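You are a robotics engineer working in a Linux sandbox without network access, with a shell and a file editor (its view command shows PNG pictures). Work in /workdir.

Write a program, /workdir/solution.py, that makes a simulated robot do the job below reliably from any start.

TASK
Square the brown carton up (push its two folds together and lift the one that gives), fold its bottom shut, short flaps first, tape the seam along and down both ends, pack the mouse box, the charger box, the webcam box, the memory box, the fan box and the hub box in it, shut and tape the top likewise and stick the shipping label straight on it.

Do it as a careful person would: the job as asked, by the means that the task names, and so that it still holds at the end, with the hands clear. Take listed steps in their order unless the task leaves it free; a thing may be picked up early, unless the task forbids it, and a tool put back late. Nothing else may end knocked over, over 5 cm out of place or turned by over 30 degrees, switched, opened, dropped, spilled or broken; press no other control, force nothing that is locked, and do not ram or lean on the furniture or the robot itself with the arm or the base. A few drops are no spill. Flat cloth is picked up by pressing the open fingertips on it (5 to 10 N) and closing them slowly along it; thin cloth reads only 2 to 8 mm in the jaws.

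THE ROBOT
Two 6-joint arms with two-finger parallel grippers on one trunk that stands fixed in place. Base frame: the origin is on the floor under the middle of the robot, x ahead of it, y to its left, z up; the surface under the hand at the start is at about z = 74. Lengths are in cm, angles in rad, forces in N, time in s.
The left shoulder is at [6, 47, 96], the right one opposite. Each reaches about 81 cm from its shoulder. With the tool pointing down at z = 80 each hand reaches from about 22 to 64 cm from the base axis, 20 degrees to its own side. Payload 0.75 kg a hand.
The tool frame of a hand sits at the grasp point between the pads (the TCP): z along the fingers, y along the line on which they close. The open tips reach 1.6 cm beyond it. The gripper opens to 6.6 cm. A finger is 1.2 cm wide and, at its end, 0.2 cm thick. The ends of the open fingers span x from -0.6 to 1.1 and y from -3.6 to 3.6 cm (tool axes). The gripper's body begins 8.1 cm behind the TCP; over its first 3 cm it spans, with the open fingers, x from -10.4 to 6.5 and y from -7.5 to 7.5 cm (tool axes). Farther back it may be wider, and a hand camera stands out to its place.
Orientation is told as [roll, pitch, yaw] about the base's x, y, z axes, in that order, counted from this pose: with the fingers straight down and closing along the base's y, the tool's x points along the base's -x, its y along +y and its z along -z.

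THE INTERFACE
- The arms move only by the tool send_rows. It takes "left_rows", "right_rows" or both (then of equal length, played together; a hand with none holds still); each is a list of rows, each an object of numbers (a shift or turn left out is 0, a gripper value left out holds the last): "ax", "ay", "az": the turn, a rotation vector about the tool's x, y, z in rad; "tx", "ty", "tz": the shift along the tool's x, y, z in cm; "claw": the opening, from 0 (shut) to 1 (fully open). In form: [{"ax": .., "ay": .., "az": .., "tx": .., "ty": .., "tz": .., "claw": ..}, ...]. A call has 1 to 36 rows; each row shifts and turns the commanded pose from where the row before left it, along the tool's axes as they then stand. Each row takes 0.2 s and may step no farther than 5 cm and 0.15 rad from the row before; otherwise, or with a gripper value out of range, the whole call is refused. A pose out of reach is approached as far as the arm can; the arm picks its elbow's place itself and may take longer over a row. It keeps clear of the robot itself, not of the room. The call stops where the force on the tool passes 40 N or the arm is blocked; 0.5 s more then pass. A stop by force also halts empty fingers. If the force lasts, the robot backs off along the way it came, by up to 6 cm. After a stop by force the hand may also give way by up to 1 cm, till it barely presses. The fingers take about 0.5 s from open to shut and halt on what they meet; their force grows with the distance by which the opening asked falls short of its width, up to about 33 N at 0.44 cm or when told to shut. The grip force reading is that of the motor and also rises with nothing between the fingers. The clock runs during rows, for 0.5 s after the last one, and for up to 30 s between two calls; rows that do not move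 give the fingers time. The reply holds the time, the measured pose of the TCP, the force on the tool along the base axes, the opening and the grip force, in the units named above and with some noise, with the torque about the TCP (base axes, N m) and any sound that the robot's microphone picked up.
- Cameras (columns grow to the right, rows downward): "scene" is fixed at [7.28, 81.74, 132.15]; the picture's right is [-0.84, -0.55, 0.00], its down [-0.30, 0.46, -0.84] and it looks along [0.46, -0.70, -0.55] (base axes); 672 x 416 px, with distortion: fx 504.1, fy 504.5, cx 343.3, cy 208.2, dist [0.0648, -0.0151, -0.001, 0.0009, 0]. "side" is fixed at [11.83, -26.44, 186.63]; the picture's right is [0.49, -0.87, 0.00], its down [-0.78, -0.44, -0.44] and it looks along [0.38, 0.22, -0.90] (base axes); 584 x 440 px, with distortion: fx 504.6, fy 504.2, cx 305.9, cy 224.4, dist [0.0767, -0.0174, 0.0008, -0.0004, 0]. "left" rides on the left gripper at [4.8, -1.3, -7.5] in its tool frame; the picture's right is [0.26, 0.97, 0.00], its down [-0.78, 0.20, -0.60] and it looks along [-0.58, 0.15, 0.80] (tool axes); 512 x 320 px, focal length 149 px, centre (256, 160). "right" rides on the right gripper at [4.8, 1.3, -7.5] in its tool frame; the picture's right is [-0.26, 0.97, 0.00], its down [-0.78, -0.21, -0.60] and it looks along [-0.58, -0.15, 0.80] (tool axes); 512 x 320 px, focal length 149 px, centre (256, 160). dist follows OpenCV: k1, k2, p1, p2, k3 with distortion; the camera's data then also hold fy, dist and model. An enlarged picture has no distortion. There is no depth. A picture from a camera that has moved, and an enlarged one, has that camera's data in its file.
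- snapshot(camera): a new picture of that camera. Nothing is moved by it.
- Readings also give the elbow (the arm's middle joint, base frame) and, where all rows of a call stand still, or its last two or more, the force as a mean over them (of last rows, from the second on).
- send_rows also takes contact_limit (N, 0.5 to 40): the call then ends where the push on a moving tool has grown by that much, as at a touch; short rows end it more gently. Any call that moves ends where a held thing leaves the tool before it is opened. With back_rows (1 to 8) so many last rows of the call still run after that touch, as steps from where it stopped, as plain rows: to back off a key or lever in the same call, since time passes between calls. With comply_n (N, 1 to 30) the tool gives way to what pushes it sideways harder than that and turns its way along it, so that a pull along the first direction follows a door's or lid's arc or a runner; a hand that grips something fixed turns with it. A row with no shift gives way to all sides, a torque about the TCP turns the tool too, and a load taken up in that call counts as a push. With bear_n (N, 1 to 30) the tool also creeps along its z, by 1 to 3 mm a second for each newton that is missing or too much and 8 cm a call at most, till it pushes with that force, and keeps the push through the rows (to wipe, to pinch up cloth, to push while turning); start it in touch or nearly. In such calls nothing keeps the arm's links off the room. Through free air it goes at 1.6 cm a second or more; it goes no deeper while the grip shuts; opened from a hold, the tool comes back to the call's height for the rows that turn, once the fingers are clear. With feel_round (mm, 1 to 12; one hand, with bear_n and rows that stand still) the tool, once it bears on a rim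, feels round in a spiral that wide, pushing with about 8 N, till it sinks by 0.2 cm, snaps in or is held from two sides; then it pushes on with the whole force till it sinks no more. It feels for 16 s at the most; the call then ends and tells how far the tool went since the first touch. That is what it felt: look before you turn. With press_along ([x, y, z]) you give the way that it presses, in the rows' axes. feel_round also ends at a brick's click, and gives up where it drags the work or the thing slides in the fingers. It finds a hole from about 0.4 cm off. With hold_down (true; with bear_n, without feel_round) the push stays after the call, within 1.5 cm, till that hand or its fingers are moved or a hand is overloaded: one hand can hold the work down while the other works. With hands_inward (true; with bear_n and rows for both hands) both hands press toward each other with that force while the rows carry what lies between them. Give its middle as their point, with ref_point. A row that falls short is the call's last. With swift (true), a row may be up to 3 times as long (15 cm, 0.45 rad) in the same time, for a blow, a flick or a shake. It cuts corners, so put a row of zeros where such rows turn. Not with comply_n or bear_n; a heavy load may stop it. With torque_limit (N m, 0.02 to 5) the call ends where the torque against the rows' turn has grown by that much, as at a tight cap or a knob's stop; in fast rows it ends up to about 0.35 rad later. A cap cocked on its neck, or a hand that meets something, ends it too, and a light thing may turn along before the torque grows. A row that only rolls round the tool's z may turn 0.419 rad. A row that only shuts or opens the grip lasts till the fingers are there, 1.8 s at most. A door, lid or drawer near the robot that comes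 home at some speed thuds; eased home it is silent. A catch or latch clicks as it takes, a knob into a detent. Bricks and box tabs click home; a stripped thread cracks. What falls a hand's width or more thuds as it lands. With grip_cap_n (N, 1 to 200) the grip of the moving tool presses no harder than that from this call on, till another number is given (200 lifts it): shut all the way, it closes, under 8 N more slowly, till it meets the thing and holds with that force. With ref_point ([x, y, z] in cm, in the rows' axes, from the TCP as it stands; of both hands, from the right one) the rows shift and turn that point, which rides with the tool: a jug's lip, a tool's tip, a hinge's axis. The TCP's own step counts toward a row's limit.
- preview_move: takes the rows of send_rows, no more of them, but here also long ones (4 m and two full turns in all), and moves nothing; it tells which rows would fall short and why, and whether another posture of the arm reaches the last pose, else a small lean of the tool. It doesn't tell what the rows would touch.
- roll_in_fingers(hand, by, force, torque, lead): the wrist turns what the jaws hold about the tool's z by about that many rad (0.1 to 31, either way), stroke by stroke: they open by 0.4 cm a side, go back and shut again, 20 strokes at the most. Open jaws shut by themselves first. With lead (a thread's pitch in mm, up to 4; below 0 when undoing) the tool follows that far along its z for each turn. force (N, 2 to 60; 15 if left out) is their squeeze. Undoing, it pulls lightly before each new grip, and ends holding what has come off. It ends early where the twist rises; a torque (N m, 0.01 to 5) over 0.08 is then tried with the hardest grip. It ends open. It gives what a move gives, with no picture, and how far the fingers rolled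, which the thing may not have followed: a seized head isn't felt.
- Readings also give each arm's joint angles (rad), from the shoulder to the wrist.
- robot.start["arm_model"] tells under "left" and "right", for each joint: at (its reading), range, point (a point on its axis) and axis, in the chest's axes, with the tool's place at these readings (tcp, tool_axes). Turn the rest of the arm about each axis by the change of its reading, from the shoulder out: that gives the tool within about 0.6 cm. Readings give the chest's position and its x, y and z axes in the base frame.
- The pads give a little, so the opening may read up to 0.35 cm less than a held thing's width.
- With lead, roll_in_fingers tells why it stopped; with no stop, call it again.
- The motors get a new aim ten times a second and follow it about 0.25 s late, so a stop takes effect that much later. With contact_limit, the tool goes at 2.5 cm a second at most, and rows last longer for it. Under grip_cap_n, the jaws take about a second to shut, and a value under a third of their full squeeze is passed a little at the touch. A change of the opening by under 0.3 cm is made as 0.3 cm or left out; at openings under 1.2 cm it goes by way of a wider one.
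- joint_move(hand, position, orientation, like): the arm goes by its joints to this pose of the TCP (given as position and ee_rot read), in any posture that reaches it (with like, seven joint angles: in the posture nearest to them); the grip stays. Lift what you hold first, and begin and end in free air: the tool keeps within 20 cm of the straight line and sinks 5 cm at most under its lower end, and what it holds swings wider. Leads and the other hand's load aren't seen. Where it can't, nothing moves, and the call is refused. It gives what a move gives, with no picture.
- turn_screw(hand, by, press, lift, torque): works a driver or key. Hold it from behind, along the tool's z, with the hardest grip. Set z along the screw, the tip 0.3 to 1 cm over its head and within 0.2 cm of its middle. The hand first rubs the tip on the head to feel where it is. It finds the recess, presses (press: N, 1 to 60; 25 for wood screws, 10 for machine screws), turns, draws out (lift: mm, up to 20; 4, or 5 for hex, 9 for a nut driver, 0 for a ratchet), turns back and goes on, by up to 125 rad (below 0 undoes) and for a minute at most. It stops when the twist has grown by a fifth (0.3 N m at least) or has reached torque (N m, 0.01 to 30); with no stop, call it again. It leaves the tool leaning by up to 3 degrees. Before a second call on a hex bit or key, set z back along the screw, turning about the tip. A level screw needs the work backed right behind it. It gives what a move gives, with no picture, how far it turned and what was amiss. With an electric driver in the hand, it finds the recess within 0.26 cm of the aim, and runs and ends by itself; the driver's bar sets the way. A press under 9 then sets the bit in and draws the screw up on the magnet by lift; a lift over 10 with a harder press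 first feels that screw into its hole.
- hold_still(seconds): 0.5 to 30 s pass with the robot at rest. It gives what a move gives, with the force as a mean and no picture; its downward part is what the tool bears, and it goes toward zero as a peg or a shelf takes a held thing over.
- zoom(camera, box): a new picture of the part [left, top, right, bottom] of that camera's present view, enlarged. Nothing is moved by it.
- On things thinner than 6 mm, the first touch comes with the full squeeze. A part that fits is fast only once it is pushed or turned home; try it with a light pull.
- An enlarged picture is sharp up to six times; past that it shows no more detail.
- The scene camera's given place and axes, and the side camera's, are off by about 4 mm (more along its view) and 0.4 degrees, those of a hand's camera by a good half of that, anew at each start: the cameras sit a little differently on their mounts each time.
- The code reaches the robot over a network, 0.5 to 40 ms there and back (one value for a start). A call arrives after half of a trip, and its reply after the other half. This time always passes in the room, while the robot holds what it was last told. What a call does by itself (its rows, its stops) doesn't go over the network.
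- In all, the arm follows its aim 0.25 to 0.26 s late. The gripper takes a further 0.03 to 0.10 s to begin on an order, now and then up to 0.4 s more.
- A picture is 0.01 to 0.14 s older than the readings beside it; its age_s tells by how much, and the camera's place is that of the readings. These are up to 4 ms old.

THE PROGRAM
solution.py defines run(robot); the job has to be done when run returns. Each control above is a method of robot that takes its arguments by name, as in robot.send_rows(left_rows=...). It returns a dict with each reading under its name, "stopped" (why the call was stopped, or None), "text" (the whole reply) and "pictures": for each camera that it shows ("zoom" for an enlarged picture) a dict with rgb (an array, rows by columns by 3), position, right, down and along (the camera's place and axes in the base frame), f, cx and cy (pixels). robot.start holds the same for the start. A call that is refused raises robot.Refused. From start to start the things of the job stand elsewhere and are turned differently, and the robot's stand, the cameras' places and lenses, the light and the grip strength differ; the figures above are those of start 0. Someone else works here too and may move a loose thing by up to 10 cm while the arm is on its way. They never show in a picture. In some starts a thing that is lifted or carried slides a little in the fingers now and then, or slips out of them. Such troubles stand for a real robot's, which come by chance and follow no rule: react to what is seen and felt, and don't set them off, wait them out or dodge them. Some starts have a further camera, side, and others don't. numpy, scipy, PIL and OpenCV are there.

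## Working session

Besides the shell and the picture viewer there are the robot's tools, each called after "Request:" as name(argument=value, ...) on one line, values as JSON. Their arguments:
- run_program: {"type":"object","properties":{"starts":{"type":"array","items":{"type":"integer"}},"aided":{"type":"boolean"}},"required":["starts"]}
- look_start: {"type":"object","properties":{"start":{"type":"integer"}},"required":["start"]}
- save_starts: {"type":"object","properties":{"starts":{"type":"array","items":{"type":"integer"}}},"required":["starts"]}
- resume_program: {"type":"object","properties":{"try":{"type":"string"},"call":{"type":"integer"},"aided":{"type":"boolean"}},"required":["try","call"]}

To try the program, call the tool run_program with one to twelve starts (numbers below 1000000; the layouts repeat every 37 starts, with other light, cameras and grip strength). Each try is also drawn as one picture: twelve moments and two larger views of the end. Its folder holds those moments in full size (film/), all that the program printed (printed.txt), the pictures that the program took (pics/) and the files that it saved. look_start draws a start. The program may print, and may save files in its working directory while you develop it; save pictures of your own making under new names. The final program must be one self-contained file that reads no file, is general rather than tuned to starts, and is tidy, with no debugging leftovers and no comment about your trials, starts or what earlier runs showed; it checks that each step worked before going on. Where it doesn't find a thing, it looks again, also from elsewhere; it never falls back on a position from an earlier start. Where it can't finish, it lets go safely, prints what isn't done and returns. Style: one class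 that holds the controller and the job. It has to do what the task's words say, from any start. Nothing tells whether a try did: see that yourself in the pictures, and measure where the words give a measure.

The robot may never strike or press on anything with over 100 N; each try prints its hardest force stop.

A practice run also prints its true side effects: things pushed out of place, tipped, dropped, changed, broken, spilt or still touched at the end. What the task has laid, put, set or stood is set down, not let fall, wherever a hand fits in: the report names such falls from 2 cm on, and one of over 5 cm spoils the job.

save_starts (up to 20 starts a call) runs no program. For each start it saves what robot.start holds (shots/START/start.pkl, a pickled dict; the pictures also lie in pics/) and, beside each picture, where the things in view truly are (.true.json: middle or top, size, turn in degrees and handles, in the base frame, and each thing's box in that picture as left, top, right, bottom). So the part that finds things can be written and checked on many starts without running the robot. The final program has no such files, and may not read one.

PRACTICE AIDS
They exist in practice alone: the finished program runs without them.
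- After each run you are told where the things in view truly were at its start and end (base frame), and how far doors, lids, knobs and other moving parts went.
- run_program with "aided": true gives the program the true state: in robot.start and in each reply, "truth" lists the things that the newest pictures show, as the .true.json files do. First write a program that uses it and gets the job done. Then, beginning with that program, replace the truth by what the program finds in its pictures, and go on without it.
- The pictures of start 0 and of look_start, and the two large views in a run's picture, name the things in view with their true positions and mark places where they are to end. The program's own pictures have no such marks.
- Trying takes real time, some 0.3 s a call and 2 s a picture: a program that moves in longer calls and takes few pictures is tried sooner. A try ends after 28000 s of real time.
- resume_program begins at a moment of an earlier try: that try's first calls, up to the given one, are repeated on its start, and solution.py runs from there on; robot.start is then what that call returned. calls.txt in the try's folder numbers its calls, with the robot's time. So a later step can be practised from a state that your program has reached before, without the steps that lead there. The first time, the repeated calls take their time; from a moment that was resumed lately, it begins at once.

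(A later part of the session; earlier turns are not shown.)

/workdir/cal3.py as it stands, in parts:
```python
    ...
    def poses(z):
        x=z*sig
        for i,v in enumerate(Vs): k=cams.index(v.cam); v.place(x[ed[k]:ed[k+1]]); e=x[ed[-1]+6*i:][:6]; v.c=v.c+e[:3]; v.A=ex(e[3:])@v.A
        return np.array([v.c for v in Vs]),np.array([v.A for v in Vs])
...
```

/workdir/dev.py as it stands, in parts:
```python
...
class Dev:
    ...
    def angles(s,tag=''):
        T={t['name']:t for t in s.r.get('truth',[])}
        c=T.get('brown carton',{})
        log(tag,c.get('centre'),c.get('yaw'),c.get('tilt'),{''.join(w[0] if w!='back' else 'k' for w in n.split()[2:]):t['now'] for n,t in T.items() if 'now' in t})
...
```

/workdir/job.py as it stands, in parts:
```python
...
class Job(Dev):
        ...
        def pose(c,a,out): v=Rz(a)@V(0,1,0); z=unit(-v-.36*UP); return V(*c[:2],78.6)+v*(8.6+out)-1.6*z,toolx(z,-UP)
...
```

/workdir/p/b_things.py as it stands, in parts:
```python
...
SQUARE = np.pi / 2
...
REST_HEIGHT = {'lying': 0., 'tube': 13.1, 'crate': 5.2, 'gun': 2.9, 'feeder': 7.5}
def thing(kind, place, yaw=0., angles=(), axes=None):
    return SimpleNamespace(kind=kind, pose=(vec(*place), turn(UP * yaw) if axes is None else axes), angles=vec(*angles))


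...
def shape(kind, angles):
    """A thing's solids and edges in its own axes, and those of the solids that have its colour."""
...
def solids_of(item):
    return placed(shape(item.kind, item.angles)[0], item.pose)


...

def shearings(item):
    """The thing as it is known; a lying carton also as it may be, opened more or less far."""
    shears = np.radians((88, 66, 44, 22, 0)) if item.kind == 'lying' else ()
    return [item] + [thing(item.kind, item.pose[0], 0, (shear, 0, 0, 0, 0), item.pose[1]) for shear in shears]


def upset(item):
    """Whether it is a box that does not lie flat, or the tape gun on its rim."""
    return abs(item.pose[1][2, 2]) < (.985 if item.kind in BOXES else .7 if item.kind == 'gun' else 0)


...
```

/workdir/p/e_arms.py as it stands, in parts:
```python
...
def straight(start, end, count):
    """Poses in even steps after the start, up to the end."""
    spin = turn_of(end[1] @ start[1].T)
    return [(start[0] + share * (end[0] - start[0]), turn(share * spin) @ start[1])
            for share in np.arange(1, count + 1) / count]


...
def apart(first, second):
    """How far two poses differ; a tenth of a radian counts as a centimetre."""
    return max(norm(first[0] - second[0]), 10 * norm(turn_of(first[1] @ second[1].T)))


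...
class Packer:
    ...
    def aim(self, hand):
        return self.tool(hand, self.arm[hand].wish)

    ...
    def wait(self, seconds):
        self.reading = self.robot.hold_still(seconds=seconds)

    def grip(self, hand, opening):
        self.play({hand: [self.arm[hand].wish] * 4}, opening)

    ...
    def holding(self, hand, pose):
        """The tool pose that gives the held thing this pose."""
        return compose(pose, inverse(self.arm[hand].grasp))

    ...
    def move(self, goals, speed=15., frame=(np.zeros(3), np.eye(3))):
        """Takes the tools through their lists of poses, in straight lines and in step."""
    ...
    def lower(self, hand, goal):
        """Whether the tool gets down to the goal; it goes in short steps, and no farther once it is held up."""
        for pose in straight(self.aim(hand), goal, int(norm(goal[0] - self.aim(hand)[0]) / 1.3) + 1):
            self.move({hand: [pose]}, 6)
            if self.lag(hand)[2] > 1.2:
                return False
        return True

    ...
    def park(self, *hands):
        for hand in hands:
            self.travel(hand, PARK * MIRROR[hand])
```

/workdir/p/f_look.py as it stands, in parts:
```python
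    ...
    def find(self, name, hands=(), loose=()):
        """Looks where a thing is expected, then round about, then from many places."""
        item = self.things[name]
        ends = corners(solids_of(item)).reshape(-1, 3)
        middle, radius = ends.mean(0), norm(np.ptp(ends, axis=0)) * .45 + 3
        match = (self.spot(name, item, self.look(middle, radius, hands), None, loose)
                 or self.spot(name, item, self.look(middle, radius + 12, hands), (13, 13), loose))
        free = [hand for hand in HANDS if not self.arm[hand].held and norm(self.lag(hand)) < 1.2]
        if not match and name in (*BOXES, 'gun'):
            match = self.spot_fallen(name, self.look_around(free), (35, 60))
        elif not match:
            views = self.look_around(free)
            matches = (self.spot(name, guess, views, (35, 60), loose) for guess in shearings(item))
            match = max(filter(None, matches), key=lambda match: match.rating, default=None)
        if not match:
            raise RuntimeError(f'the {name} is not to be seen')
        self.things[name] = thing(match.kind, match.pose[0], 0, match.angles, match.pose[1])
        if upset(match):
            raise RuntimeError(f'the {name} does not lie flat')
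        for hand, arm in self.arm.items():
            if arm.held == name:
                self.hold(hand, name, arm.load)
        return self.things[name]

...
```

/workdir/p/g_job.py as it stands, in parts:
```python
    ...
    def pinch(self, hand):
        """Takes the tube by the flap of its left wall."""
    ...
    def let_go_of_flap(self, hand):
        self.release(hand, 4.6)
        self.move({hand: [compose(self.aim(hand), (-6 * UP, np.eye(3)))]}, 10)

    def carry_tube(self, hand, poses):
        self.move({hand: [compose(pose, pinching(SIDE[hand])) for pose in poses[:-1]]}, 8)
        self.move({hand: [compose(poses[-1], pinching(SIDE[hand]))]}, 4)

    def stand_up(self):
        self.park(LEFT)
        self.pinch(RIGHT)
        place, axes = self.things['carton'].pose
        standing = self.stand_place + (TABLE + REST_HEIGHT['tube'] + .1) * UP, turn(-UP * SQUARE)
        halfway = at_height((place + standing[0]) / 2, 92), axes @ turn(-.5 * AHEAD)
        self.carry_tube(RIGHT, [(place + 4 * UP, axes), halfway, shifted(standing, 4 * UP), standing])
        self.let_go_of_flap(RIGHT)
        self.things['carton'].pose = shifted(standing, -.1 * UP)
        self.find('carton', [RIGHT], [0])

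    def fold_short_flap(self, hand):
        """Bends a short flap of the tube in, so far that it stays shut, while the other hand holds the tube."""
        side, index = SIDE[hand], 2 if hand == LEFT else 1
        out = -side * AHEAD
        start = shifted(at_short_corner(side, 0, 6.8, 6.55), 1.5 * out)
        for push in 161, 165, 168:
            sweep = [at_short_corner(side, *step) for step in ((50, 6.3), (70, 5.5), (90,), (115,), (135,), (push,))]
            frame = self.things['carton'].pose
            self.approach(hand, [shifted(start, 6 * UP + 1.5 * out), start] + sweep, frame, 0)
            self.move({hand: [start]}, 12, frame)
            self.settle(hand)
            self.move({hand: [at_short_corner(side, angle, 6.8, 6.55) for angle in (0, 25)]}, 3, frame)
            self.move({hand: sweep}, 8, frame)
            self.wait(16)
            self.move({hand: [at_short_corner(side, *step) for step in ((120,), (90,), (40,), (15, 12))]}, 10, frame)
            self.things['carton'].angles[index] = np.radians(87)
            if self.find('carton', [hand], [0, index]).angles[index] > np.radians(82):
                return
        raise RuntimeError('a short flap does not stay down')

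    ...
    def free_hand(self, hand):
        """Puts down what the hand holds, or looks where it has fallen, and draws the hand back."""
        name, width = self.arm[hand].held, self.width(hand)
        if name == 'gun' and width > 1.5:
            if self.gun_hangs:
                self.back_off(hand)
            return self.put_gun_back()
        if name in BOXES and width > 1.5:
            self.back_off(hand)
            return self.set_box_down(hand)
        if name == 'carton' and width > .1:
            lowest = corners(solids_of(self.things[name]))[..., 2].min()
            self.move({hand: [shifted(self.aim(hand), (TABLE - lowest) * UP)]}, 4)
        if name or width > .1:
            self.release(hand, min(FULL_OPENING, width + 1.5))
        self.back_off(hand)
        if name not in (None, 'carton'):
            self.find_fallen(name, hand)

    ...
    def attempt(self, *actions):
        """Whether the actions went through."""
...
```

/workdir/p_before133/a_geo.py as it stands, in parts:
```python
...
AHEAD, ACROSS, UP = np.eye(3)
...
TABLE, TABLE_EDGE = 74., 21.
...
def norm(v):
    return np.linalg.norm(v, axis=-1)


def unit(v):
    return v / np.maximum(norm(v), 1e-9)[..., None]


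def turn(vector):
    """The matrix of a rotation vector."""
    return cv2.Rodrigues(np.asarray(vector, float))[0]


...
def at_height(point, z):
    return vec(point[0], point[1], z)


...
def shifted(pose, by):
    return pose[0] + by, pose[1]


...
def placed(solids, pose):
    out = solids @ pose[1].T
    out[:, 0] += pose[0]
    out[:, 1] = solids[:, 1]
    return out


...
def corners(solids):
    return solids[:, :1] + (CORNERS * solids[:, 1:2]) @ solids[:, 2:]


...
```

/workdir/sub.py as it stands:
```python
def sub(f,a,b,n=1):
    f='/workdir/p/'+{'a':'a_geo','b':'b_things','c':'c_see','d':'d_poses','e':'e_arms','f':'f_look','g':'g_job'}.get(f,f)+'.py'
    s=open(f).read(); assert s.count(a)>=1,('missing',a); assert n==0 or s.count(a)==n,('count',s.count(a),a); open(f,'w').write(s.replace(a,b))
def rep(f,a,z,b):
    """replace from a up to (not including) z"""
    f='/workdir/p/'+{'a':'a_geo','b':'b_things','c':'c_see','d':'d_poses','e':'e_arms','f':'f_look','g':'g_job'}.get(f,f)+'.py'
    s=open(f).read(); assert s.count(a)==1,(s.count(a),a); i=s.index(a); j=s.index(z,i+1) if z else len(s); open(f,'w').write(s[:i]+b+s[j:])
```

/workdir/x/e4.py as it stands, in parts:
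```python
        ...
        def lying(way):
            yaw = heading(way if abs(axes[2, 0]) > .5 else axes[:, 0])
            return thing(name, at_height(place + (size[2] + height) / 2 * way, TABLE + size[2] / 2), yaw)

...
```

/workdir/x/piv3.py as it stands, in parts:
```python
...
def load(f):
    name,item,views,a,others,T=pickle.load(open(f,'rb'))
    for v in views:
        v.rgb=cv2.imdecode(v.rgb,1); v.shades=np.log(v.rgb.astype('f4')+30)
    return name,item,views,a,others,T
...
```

```bash
cd /workdir && sed -n '/^def fit/,$p' p/c_see.py; cat sm; cat sub.py
```

```text
def fit(item, views, others, freedom, reaches=(1., .5)):
    """The thing, moved within its freedom till its edges lie on those of the pictures.

    Its quality is the share of the edges in sight that were found.
    """
    free = np.flatnonzero(freedom)
    basis = np.diag(freedom)[free]
    moved, best = np.zeros(len(free)), item
    for reach in reaches:
        ends, solids = world_edges(best), np.vstack([solids_of(best), others])
        marks = [m for m in (edge_marks(view, ends, solids, reach) for view in views) if m]
        if not marks:
            return SimpleNamespace(**{**vars(item), 'quality': 0., 'marks': []})
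        slopes = np.column_stack([edge_shifts(marks, world_edges(nudged(item, moved @ basis + 1e-3 * b))) / 1e-3
                                  for b in basis])
        offsets, clear, noise = (np.concatenate([getattr(m, key) for m in marks])
                                 for key in ('offsets', 'clear', 'noise'))
        step = np.zeros(len(free))
        for width in np.r_[np.geomspace(reach / 2.5, .04, 8), .04, .04]:
            spread = np.hypot(width, noise)
            chance = clear * np.exp(-.5 * ((offsets - (slopes @ step)[:, None]) / spread[:, None]) ** 2)
            total = chance.sum(1)
            target, weight = (chance * offsets).sum(1) / (total + 1e-9), total / (total + .15) / spread ** 2
            normal = slopes.T @ (slopes * weight[:, None]) + np.eye(len(free))
            step = np.linalg.solve(normal, slopes.T @ (weight * target) - moved)
        moved += step
        best = nudged(item, moved @ basis)
    best.quality = np.sum(np.minimum(total / .6, 1) / noise) / max(np.sum(1 / noise), 70)
    best.marks = marks, target, weight
    return best


ON_TABLE = vec(2, 2, 0, 0, 0, .3)
ALL_ROUND = np.radians(np.arange(-180, 180, 12))
HALF_ROUND = np.radians(np.arange(-90, 90, 12))


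def polished(match, views, others, freedom):
    """The best of the fits that begin a little off this one or, for an oblong box, crosswise in its corners."""
    sizes = np.r_[[.8] * 3, [.09] * 3, [.2] * len(match.angles)]
    hops = [hop * times for hop in np.diag(sizes)[freedom > .05 * sizes]
            for times in ((1, -1, 2, -2) if hop[6:].any() else (1, -1))]
    if match.kind in BOXES and (excess := np.ptp(BOXES[match.kind][:2]) / 2):
        hops += [vec(along, across, 0, 0, 0, SQUARE) for along in (excess, -excess) for across in (excess, -excess)]
    for _ in range(3):
        if match.quality > .94:
            break
        other = max((fit(nudged(match, hop), views, others, freedom) for hop in hops), key=lambda other: other.quality)
        if other.quality < match.quality + .02:
            break
        match = other
    return match


def best_match(item, views, others, freedom, half=None):
    """The thing as the pictures show it, near its own place or, with a half size, in a field round that."""
    images = [evidence(view, item, others) for view in views]
    radius, little = 2.5 if item.kind in BOXES else 4, np.radians(np.arange(-16, 17, 4))

    def rated(match):
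        match.colour = search(match, views, images, 0, [0])[1]
        match.rating = match.quality + match.colour / 2
        return match.rating + .06 * (half is None and norm(match.pose[0] - item.pose[0]) < .7)

    def guesses():
        if half is None:
            yield from (item, search(item, views, images, radius, little)[0])
        for place in () if half is None else spots(item, views, images, *half):
            near = [i for i, view in enumerate(views) if within(view, project(view, place))] or [0]
            some = [views[i] for i in near], [images[i] for i in near]
            guess = thing(item.kind, place, 0, item.angles, item.pose[1])
            guess = search(guess, *some, 2 * radius, ALL_ROUND if item.kind == 'gun' else HALF_ROUND)[0]
            yield search(guess, *some, radius, little)[0]

    matches = []
    for count, guess in enumerate(guesses(), 1):
        matches = sorted(matches + [fit(guess, views, others, freedom)], key=rated)[-1:]
        if count >= 3 and matches[0].rating > 1.1:
            break
    return max(matches + [polished(match, views, others, freedom) for match in matches], key=rated, default=None)


# ---------------------------------------------------------------- calibration

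CALIBRATION_POSTURES = np.array([PARK, (-.18, .11, 2.12, 1.65, 1.09, 1.41), (1.04, .9, .57, -.32, 2.02, .35),
                                 (.92, -.7, 2.8, -1.78, .63, -.44), (1.11, .8, .62, -.9, 1.55, -2.23),
                                 (.08, .31, 1.61, .48, 1.46, -1.15), (1.38, .47, 1.72, 1.66, -1.16, 1.22)])
ARM_SPREAD = np.r_[np.radians([1, 1, 1, 4, 3, 4]), .5, .5, .2, np.radians([.4] * 3), [.2] * 3, np.radians([.23] * 3)]
MOUNT_SPREAD = np.r_[[.4] * 3, np.radians([.4] * 3)]
SLOPE = mix(UP, AHEAD, np.radians(30))
FEATURE_PLANES = ((vec(70, 35, TABLE) + 36 * SLOPE, -SLOPE, (70, 38), 9), (vec(75, 60, 76), -AHEAD, (120, 55), 7))


def features(view, corner, down, size, scale):
    """Features of the picture as it falls on a plane: their places on it, rays, descriptors and sizes."""
    plane = np.array([-ACROSS, down]) / scale
    pixels = project(view, corner + np.dstack(np.meshgrid(*(np.arange(n * scale) for n in size))) @ plane)
    image = sample(cv2.cvtColor(view.rgb, cv2.COLOR_RGB2GRAY), pixels)
    sift = cv2.SIFT_create(1500, contrastThreshold=.02, enable_precise_upscale=True)
    mask = cv2.erode(within(view, pixels).astype('u1'), np.ones((9, 9), 'u1'))
    points = list({point.pt: point for point in sift.detect(image, mask)}.values())
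    if len(points) < 6:
        return None
    for point in points:
        point.angle = 0
    points, descriptors = sift.compute(image, points)
    places = corner + np.array([point.pt for point in points]) @ plane
    return (places, unit((places - view.pose[0]) @ view.pose[1]),
            np.sqrt(descriptors / descriptors.sum(1, keepdims=True)), np.log([point.size for point in points]))


def matched_rays(views):
    """Rays of two views that meet the same feature: rows of both views' numbers and both rays."""
    rows = []
    for plane in FEATURE_PLANES:
        found = [(i, f) for i, f in enumerate(features(view, *plane) for view in views) if f]
        for (i, a), (j, b) in itertools.combinations(found, 2):
            cost = 2 - 2 * a[2] @ b[2].T
            cost[(norm(a[0][:, None] - b[0]) > 10) | (np.abs(a[3][:, None] - b[3]) > .5)] = 9
            partner, two = cost.argmin(1), np.partition(cost, 1, axis=1)[:, :2]
            good = (cost.argmin(0)[partner] == np.arange(len(cost))) & (two[:, 0] < .6 * np.minimum(two[:, 1], .5))
            if good.sum() >= 6:
                rows.append(np.c_[np.tile([i, j], (good.sum(), 1)), a[1][good], b[1][partner[good]]])
    return np.vstack(rows) if rows else np.zeros((0, 8))


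def ray_misses(views, rays):
    """The angle by which the rays of each pair pass each other."""
    eyes, axes = (np.array(part) for part in zip(*(view.pose for view in views)))
    i, j = rays[:, :2].astype(int).T
    first, second = np.einsum('nij,nj->ni', axes[i], rays[:, 2:5]), np.einsum('nij,nj->ni', axes[j], rays[:, 5:])
    a, b = np.cross(eyes[j] - eyes[i], first), np.cross(eyes[j] - eyes[i], second)
    return (a * second).sum(1) / (np.hypot(norm(a), norm(b)) + 1e-3)


def adjust(views, errors, rays, widths, fitted=()):
    """The errors of arms and mounts that make the rays meet and the edges of things on the table fit."""
    spread = {c: ARM_SPREAD if c in HANDS else MOUNT_SPREAD for c in errors}
    bounds = np.cumsum([len(s) for s in spread.values()])
    state = np.concatenate([errors[c] / spread[c] for c in errors] + [np.zeros(3 * len(fitted))])
    edge_weight = [item.marks[2] / 2 for item in fitted]

    def misses(state):
        *parts, moves = np.split(state, bounds)
        errors.update({c: part * spread[c] for c, part in zip(errors, parts)})
        for view in views:
            view.pose = camera_pose(view, errors[view.camera])
        out = [ray_misses(views, rays)]
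        for item, (x, y, yaw) in zip(fitted, moves.reshape(-1, 3)):
            ends = world_edges(nudged(item, np.r_[x, y, 0, 0, 0, yaw / 5, 0 * item.angles]))
            out.append(edge_shifts(item.marks[0], ends) - item.marks[1])
        return np.concatenate(out)

    for width in widths:
        miss = misses(state)
        slopes = np.column_stack([(misses(state + 1e-4 * e) - miss) / 1e-4 for e in np.eye(len(state))])
        step = 0 * state
        for _ in range(5):
            rest = (miss + slopes @ step)[:len(rays)]
            weight = np.concatenate([1 / (1 + (rest / width) ** 2) ** 2 / (2 * width) ** 2] + edge_weight)
            step = -np.linalg.solve(slopes.T @ (slopes * weight[:, None]) + np.eye(len(state)),
                                    slopes.T @ (weight * miss) + state)
        state = state + step
    return (np.abs(misses(state)[:len(rays)]) < .004).sum()


#!/bin/bash
# summary of all starts of the newest (or given) run
R=${1:-$(ls -t /workdir/runs | head -1 | cut -d_ -f1)}
for d in $(ls -d /workdir/runs/${R}_* | sort -t_ -k2.6n); do echo "== $(basename $d): $(grep STEP $d/log.txt | tail -1 | cut -c1-60) | $(tail -1 $d/log.txt | cut -c1-60)"; grep -E "ERROR|STOPPED|REFUSED|MISS|NOTHING|Traceback|Error:|out of reach" $d/log.txt | grep -v ABORT | cut -c1-${W:-230} | head -${N:-6}; done
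def sub(f,a,b,n=1):
    f='/workdir/p/'+{'a':'a_geo','b':'b_things','c':'c_see','d':'d_poses','e':'e_arms','f':'f_look','g':'g_job'}.get(f,f)+'.py'
    s=open(f).read(); assert s.count(a)>=1,('missing',a); assert n==0 or s.count(a)==n,('count',s.count(a),a); open(f,'w').write(s.replace(a,b))
def rep(f,a,z,b):
    """replace from a up to (not including) z"""
    f='/workdir/p/'+{'a':'a_geo','b':'b_things','c':'c_see','d':'d_poses','e':'e_arms','f':'f_look','g':'g_job'}.get(f,f)+'.py'
    s=open(f).read(); assert s.count(a)==1,(s.count(a),a); i=s.index(a); j=s.index(z,i+1) if z else len(s); open(f,'w').write(s[:i]+b+s[j:])
```

```bash
cd /workdir && cat tail.py; cat x/rec.py x/drop.py | head -70; ls st | head -5; ls runs | cut -d_ -f1 | uniq | tail -20 | tr '\n' ' '; ls runs/14[0-3]*/s3.pkl runs/13*/s3.pkl 2>/dev/null | tail -20; nproc
```

```text
# ======================= DEV TAIL
import pickle, sys, time, traceback, re, os
np.set_printoptions(precision=2, suppress=True, linewidth=190)
LOG = open('log.txt', 'w', buffering=1)
JL = open('joints.txt', 'w', buffering=1)
def log(*a): print(*a, file=LOG)
def caller():
    f = sys._getframe(2); out = []
    while f and len(out) < 3:
        n = f.f_code.co_name
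        if n not in ('move', 'play', 'find', 'spot', 'move_gun', 'wrapped', 'run', 'work', '<lambda>', 'call', 'attempt'): out.append('%s:%d' % (n, f.f_lineno))
        if n == 'wrapped': break
        f = f.f_back
    return ' '.join(out)
class Proxy:
    def __init__(s, r): s.r = r; s.n = 0; s.start = r.start; s.Refused = r.Refused; s.T = {}; s.t = 0; s.fresh = {}
    def __getattr__(s, k):
        def call(**kw):
            try: out = getattr(s.r, k)(**kw)
            except s.Refused as e: log('  REFUSED', k, str(e)[:200]); raise
            s.n += 1; s.t = out.get('t', s.t)
            for t in out.get('truth') or []: s.T[t['name']] = t; s.fresh[t['name']] = s.n
            for l in out['text'].split('\n'):
                if 'heard' in l or 'out of reach' in l: log('   ', s.n, l[:160])
            if out.get('stopped'): log('  STOPPED', s.n, out['stopped'])
            return out
        return call
def truth_of(P, name, item):
    T = P.robot.T; ok = lambda n: n in T and P.robot.fresh[n] > P.robot.n - 6
    def d(c, yaw, per):
        return 'err %s %.1f' % (item.pose[0] - c, np.degrees(wrap(heading(item.pose[1][:, 0]) - np.radians(yaw), per)))
    if name in BOXES and ok(name + ' box'):
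        t = T[name + ' box']; return d(t['centre'], t['yaw'], SQUARE) + ' tilt %s' % t.get('tilt')
    if name == 'gun' and ok('red tape gun'): t = T['red tape gun']; return d(t['centre'], t['yaw'], 2 * np.pi) + ' tilt %s' % t.get('tilt')
    if name in ('feeder', 'label') and ok('shipping label'): t = T['shipping label']; return d(t['centre'], t['yaw'], SQUARE)
    if name == 'carton':
        s = ''
        if ok('brown carton'):
            t = T['brown carton']; s = 'T %s %s' % (t['centre'], t['yaw'])
            if item.kind == 'lying': s = d(t['centre'], t['yaw'], SQUARE)
            else:
                c = [compose(item.pose, (k * HALF_WIDTH * mix(ACROSS, AHEAD, item.angles[0]) + k * .15 * ACROSS, np.eye(3)))[0] for k in (1, -1)]
                c = min(c, key=lambda c: norm(c - t['centre'])); s = 'err %s %.1f' % (c - t['centre'], np.degrees(wrap(heading(item.pose[1][:, 0]) - np.radians(t['yaw']), SQUARE)))
        return s + ' ' + ' '.join('%s%s=%.0f' % (n.split()[2][0] + n.split()[2][1], n.split()[3][0], t['now']) for n, t in sorted(T.items()) if 'now' in t and 'carton' in n and ok(n))
    return ''
def overlay(views, items, name):
    ims = []
    for v in views[:8]:
        im = v.rgb[..., ::-1].copy()
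        for it in items:
            e = world_edges(it); m = edge_marks(v, e, solids_of(it), .5)
            for a, b in project(v, e[m.index]) if m else (): cv2.line(im, tuple((a * 16).astype(int).tolist()), tuple(((a + .6 * (b - a)) * 16).astype(int).tolist()), (255, 0, 255), 1, cv2.LINE_AA, 4)
        ims.append(cv2.resize(im, (int(330 * im.shape[1] / im.shape[0]), 330), interpolation=cv2.INTER_AREA))
    if ims: cv2.imwrite(name + '.jpg', np.hstack(ims))
def show(item): return '%s %s yaw %.1f%s' % (item.kind, item.pose[0], np.degrees(heading(item.pose[1][:, 0])), ' %s' % np.degrees(item.angles).round() if len(item.angles) else '')
def keep(views):
    return [SimpleNamespace(**{**vars(v), 'shades': None, 'rgb': cv2.imencode('.jpg', v.rgb, [1, 97])[1]}) for v in views]
def bare(it): return thing(it.kind, it.pose[0], 0, it.angles, it.pose[1])
def dump(s, f): pickle.dump(({**{k: v for k, v in vars(s).items() if k not in ('robot', 'last') and not callable(v)}, 'things': {n: bare(t) for n, t in s.things.items()}}, s.robot.n), open(f, 'wb'))
class Dev(Packer):
    def spot(s, name, item, views, *a, **k):
        global best_match
        real, got = best_match, []
        def spy(*a, **k): got.append(real(*a, **k)); return got[-1]
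        best_match = spy
        try: m = super().spot(name, item, views, *a, **k)
        finally: best_match = real
        g = m or got[-1]; tag = 'f%04d_%s' % (s.robot.n, name)
        if g:
            log('  ', s.robot.n, 'spot' if m else 'MISS', name, show(g), 'q%.2f c%.2f' % (g.quality, getattr(g, 'colour', 0)), 'moved %.1f' % norm(g.pose[0] - item.pose[0]), '|', truth_of(s, name, g), '|', caller())
            if len(views) < 9: overlay(views, [g], tag)
        else: log('  ', s.robot.n, 'NOTHING', name)
        if (len(views) < 9 or not m) and OPT.get('keep'): pickle.dump((name, bare(item), keep(views), a, s.solids(name), s.robot.T), open(tag + '.pkl', 'wb'))
        return m
    def look(s, *a, **k):
        s.last = super().look(*a, **k); return s.last
    def gauge(s, hand, *a, **k):
        name = s.arm[hand].held; before = s.arm[hand].grasp; it = s.things[name]; old = thing(it.kind, it.pose[0], 0, it.angles, it.pose[1])
        out = super().gauge(hand, *a, **k); g = s.arm[hand].grasp; tag = 'f%04d_held' % s.robot.n
        log('  ', s.robot.n, 'gauge', name, 'slid', before[1].T @ (g[0] - before[0]), np.degrees(turn_of(before[1].T @ g[1])).round(1), 'w %.2f' % s.width(hand), '|', truth_of(s, name, s.things[name]), '|', caller())
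        overlay(s.last, [s.things[name]], tag)
        if OPT.get('keep'): pickle.dump((name, old, keep(s.last), a, s.solids(name), s.robot.T), open(tag + '.pkl', 'wb'))
        return out
    def check_tape(s):
        views = []; look = s.look
        s.look = lambda *a, **k: (views.append(look(*a, **k)), views[-1])[1]
        def tracer(frame, ev, arg):
            if frame.f_code.co_name != 'check_tape': return None
            if ev == 'return' and 'excess' in frame.f_locals: log('   tape', frame.f_locals['excess'])
            return tracer
        sys.settrace(tracer)
        try: super().check_tape()
        finally:
            sys.settrace(None); del s.look
            if len(views) > 1: overlay(sum(views, []), [], 'f%04d_tape' % s.robot.n)
    def play(s, paths, *a, **k):
        try: return super().play(paths, *a, **k)
        finally:
            for h in paths: a = s.arm[h]; JL.write(' '.join([str(s.robot.n), h, sys._getframe(1).f_code.co_name, str(a.load)] + ['%.5f' % x for x in np.r_[a.wish, s.joints(h), a.way, a.bias]]) + '\n')
            if OPT.get('v', 1): log('    .', s.robot.n, 't%.0f' % s.robot.t, ' '.join('%s %s lag%s F%s w%.2f%s' % (h[0], s.at(h)[0].round(1), s.lag(h).round(1), np.round(s.reading[h + '_force']), s.width(h), ' T%.2f h%.1f' % (s.reading[h + '_torque'][1], s.roller_height()) if s.arm[h].held == 'gun' else '') for h in paths), caller())
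            if OPT.get('film') and s.robot.n >= OPT['film'] and sys._getframe(1).f_code.co_name != 'settle':
                n = s.robot.n; overlay(Packer.look(s, np.mean([s.at(h)[0] for h in paths], 0), OPT.get('rad', 12)), [], 'f%04d_film' % n); s.robot.n = n
            if s.robot.n >= OPT.get('stop', 1e9): raise SystemExit
    def recover(s):
        if OPT.get('tries') == 0: raise SystemExit
        s.last = None
        log('RECOVER', s.robot.n)
        try: return super().recover()
        except Exception as e:
            dump(s, 'e%d.pkl' % s.robot.n); log('ERROR rec', s.robot.n, repr(e), ['%s:%d' % (x.name, x.lineno) for x in traceback.extract_tb(e.__traceback__)[1:] if x.name not in ('play', 'spot')]); raise
    def steps(s):
        def wrap_step(i, title, step):
            def wrapped():
                s.last = None
                if i not in s.saved: dump(s, 's%d.pkl' % i)
                s.saved.append(i)
                log('STEP', i, title, 'wood_end %s y0 %.0f' % (s.wood_end, s.flat_place[0][1]) if i == 1 else '', 'call', s.robot.n, 't %.0f' % s.robot.t, 'real %.0f' % (time.time() - T0))
                try: return step()
                except Exception as e:
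                    dump(s, 'e%d.pkl' % s.robot.n); log('ERROR', i, s.robot.n, repr(e), ['%s:%d' % (x.name, x.lineno) for x in traceback.extract_tb(e.__traceback__)[1:] if x.name not in ('play', 'spot')]); raise
            return title, wrapped
        return [wrap_step(i, *st) for i, st in enumerate(super().steps())][OPT.get('from', 0):OPT.get('to', 99)]
T0 = time.time()
def run(robot):
    P = Proxy(robot)
    if 'state' in OPT:
        p = Dev.__new__(Dev); d, P.n = pickle.load(open(OPT['state'], 'rb')); p.gun_home = p.carton_home = None; p.tape_cut = p.gun_hangs = False; p.label_swing = d.get('swing'); vars(p).update(d); p.robot = P; p.resumed = True
    else:
        if OPT.get('noside'): P.start = {**P.start, 'pictures': {k: v for k, v in P.start['pictures'].items() if k != 'side'}}
        p = Dev(P)
    p.saved = []
    try:
        if 'pre' in OPT: exec(open('/workdir/x/%s.py' % OPT['pre']).read(), {**globals(), 's': p})
        p.work()
    except SystemExit: log('stopped as asked')
    except Exception as e: log('ABORT', traceback.format_exc()[-900:] if not isinstance(e, RuntimeError) else e)
    log('END call', P.n, 't %.0f' % P.t, 'real %.0f' % (time.time() - T0))
s.carton_home=(at_height(s.packing_place,79.2) if OPT['from']<15 and OPT['from']>5 else at_height(s.tape_place,s.things['carton'].pose[0][2])),np.eye(3)
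s.recover()
import sys, os, re, numpy as np
seed = int(abs(s.reading['left_position'][0] * 1000 + s.reading['right_position'][1] * 37000))
dice = np.random.default_rng(seed)
count = [0]
real = s.move_gun
def move_gun(poses, speed, *a):
    if sys._getframe(1).f_code.co_name != 'take_gun' or count[0] >= OPT.get('drops', 4):
        return real(poses, speed, *a)
    count[0] += 1
    u = dice.uniform(2.2, 6.3); k = int(u)
    part = poses[:k] + [straight(poses[k - 1], poses[k], 100)[min(99, int(100 * (u - k)))]]
    real(part, speed)
    s.grip(RIGHT, s.width(RIGHT) + .5); s.wait(.6); s.grip(RIGHT, 0)
    s.robot.snapshot(camera='side' if 'side' in s.cameras else 'scene')
    t = s.robot.T['red tape gun']
    log('DROP u %.1f' % u, 'home', s.gun_home[0], 'w %.2f' % s.width(RIGHT), {k: t.get(k) for k in ('centre', 'yaw', 'tilt')})
    raise RuntimeError('dropped')
s.move_gun = move_gun
if OPT.get('notape', 1):
    def roll(*a): s.put_gun_back(); s.slide_gun_home(); log('GUN OK'); raise SystemExit
    s.roll = roll
E0.pkl
E1.pkl
E15.pkl
E19.pkl
E2.pkl
128 129 130 131 132 133 134 135 136 137 138 139 140 141 142 143 144 145 146 147 runs/142_start321/s3.pkl
runs/142_start324/s3.pkl
runs/142_start329/s3.pkl
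runs/142_start336/s3.pkl
runs/142_start342/s3.pkl
runs/142_start345/s3.pkl
runs/142_start434/s3.pkl
runs/142_start457/s3.pkl
runs/143_start434/s3.pkl
runs/143_start457/s3.pkl
runs/143_start468/s3.pkl
runs/143_start469/s3.pkl
runs/143_start470/s3.pkl
runs/143_start471/s3.pkl
runs/143_start472/s3.pkl
runs/143_start473/s3.pkl
runs/143_start474/s3.pkl
runs/143_start475/s3.pkl
runs/143_start476/s3.pkl
runs/143_start477/s3.pkl
2
```

```bash
cd /workdir && grep -n "^def unit" -A4 p/a_geo.py && grep -n "^def search" -A28 p/c_see.py && cp -r p x/p_147 && PYTHONPATH=. python3 - <<'E'
from sub import *
rep('b','def shearings(item):','def upset(item):','''def rested(item, axis):
    """The thing on the table, tipped so that this one of its axes points up."""
    place, axes = item.pose
    lean = np.cross(axes[:, axis], UP)
    axes = turn(np.arctan2(norm(lean), axes[2, axis]) * unit(lean)) @ axes
    lowest = corners(placed(shape(item.kind, item.angles)[0], (0 * UP, axes)))[..., 2].min()
    return thing(item.kind, at_height(place, TABLE - lowest), 0, item.angles, axes)


def variants(item):
    """The thing as it is known; an unfolded carton also as it may be: opened more or less far, upright or lying."""
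    if item.kind == 'tube' and np.abs(item.angles[1:]).max() < .5:
        return [rested(item, 2), rested(item, 1)]
    shears = np.radians((88, 66, 44, 22, 0)) if item.kind == 'lying' else ()
    return [item] + [thing(item.kind, item.pose[0], 0, (shear, 0, 0, 0, 0), item.pose[1]) for shear in shears]


''')
sub('f','shearings(item)','variants(item)')
rep('g','    def stand_up(self):','    def fold_short_flap','''    def stand_up(self):
        standing = self.stand_place + (TABLE + REST_HEIGHT['tube'] + .1) * UP, turn(-UP * SQUARE)
        if apart(self.things['carton'].pose, standing) > 1.5:
            self.park(LEFT)
            self.pinch(RIGHT)
            place, axes = self.things['carton'].pose
            halfway = at_height((place + standing[0]) / 2, 92), axes @ turn(-.5 * axes[2, 1] * AHEAD)
            self.carry_tube(RIGHT, [(place + 4 * UP, axes), halfway, shifted(standing, 4 * UP), standing])
            self.let_go_of_flap(RIGHT)
            self.things['carton'].pose = shifted(standing, -.1 * UP)
        self.find('carton', [RIGHT], [0])

''')
sub('g','''        if name == 'carton' and width > .1:
            lowest = corners(solids_of(self.things[name]))[..., 2].min()
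            self.move({hand: [shifted(self.aim(hand), (TABLE - lowest) * UP)]}, 4)
        if name or width > .1:
''','''        if name == 'carton':
            level = rested(self.things[name], self.things[name].pose[1][2].argmax())
            if width > .1:
                self.attempt(lambda: self.lower(hand, self.holding(hand, level.pose)))
            self.arm[hand].held, self.things[name] = None, level
        if name or width > .1:
''')
E
```

```text
36:def unit(v):
37-    return v / np.maximum(norm(v), 1e-9)[..., None]
38-
39-
40-def turn(vector):
122:def search(item, views, images, radius, turns):
123-    """The thing, shifted and turned on the level to where its outline best fits its colour."""
124-    _, edges, painted = shape(item.kind, item.angles)
125-    edges = edges[::max(1, len(edges) // 120)]
126-    shifts = grid(0 * UP, radius, radius, max(.5, radius / 8)).reshape(-1, 3)
127-    score, seen = np.zeros((2, len(turns), len(shifts)))
128-    for view, image in zip(views, images):
129-        for i, angle in enumerate(turns):
130-            pose = item.pose[0], turn(UP * angle) @ item.pose[1]
131-            ends = edges @ pose[1].T + pose[0]
132-            aside = max(.55, radius / 8) * unit(np.cross(ends[:, 1] - ends[:, 0], ends[:, 0] - view.pose[0]))
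133-            points = np.vstack([ends.mean(1) + aside, ends.mean(1) - aside])
134-            inside = crossed(view.pose[0], points, placed(painted, pose), 9)
135-            rim = np.tile(inside[:len(ends)] != inside[len(ends):], 2)
136-            if rim.any():
137-                values = sample(image, project(view, points[rim] + shifts[:, None]))
138-                score[i] += values[..., 0] @ (2. * inside[rim] - 1) / rim.sum()
139-                seen[i] += values[..., 1].mean(1)
140-    score /= seen + .3
141-    i, j = np.unravel_index(score.argmax(), score.shape)
142-    return thing(item.kind, item.pose[0] + shifts[j], 0, item.angles, turn(UP * turns[i]) @ item.pose[1]), score[i, j]
143-
144-
145-def world_edges(item):
146-    return shape(item.kind, item.angles)[1] @ item.pose[1].T + item.pose[0]
147-
148-
149-def edge_marks(view, ends, solids, reach):
150-    """Across each edge that is in sight: where, in cm from it, the picture has edges, and how clear they are."""
```

Request:
save_starts(starts=[514,470,471,472,473,474])

```text
shots/514: start.pkl, pics/000_scene.true.json, pics/000_right.true.json, pics/000_left.true.json, pics/000_side.true.json
shots/470: start.pkl, pics/000_scene.true.json, pics/000_right.true.json, pics/000_left.true.json, pics/000_side.true.json
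shots/471: start.pkl, pics/000_scene.true.json, pics/000_right.true.json, pics/000_left.true.json, pics/000_side.true.json
shots/472: start.pkl, pics/000_scene.true.json, pics/000_right.true.json, pics/000_left.true.json, pics/000_side.true.json
shots/473: start.pkl, pics/000_scene.true.json, pics/000_right.true.json, pics/000_left.true.json, pics/000_side.true.json
shots/474: start.pkl, pics/000_scene.true.json, pics/000_right.true.json, pics/000_left.true.json, pics/000_side.true.json
```

```bash
cd /workdir && cat > x/su.py <<'E'
import sys, pickle, numpy as np
key = lambda r: np.r_[r['left_position'], r['right_position'], r['pictures']['scene']['position']]
which = min((514, 470, 471, 472, 473, 474), key=lambda n: np.linalg.norm(key(pickle.load(open('/workdir/shots/%d/start.pkl' % n, 'rb'))) - key(s.robot.start)))
mode, u = {514: ('', 0), 470: ('press', 0), 471: ('halt', 1.6), 472: ('drop', 1.3), 473: ('drop', 2.5), 474: ('halt', 2.3)}[which]
log('MODE', which, mode, u)
real, done = s.carry_tube, []
def carry_tube(hand, poses):
    if done or not mode: return real(hand, poses)
    done.append(1)
    if mode == 'press':
        real(hand, poses[:-1] + [shifted(poses[-1], -2.5 * UP)])
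    else:
        k = int(u); part = poses[:k] + [straight(poses[k - 1], poses[k], 100)[int(100 * (u - k))]]
        real(hand, part)
        if mode == 'drop': s.grip(hand, 2); s.wait(1.5); s.grip(hand, 0)
    s.robot.snapshot(camera='scene')
    t = s.robot.T['brown carton']; log('INJECT', {k: t.get(k) for k in ('centre', 'yaw', 'tilt')})
    raise RuntimeError('staged')
s.carry_tube = carry_tube
E
python3 -c "
import pickle,numpy as np
for n in (514,470,471,472,473,474):
    r=pickle.load(open('shots/%d/start.pkl'%n,'rb')); print(n,r['left_position'],r['right_position'],r['pictures']['scene']['position'])"
./build to=4 pre=su
```

```text
514 [36.63, 29.3, 106.03] [28.69, -4.47, 105.02] [ -2.9   81.25 118.61]
470 [34.58, 34.79, 100.18] [28.86, -3.0, 106.88] [  2.04  87.6  111.95]
471 [32.77, 41.05, 99.88] [28.95, 0.98, 97.79] [ 17.13 -82.98 115.38]
472 [41.96, 28.81, 102.32] [28.7, -4.2, 105.97] [   3.24 -130.36  125.72]
473 [33.99, 31.5, 105.12] [34.96, -5.16, 98.91] [  3.39  85.56 131.14]
474 [32.7, 44.32, 107.23] [28.75, 2.84, 94.86] [ 12.04 140.98 126.96]
```

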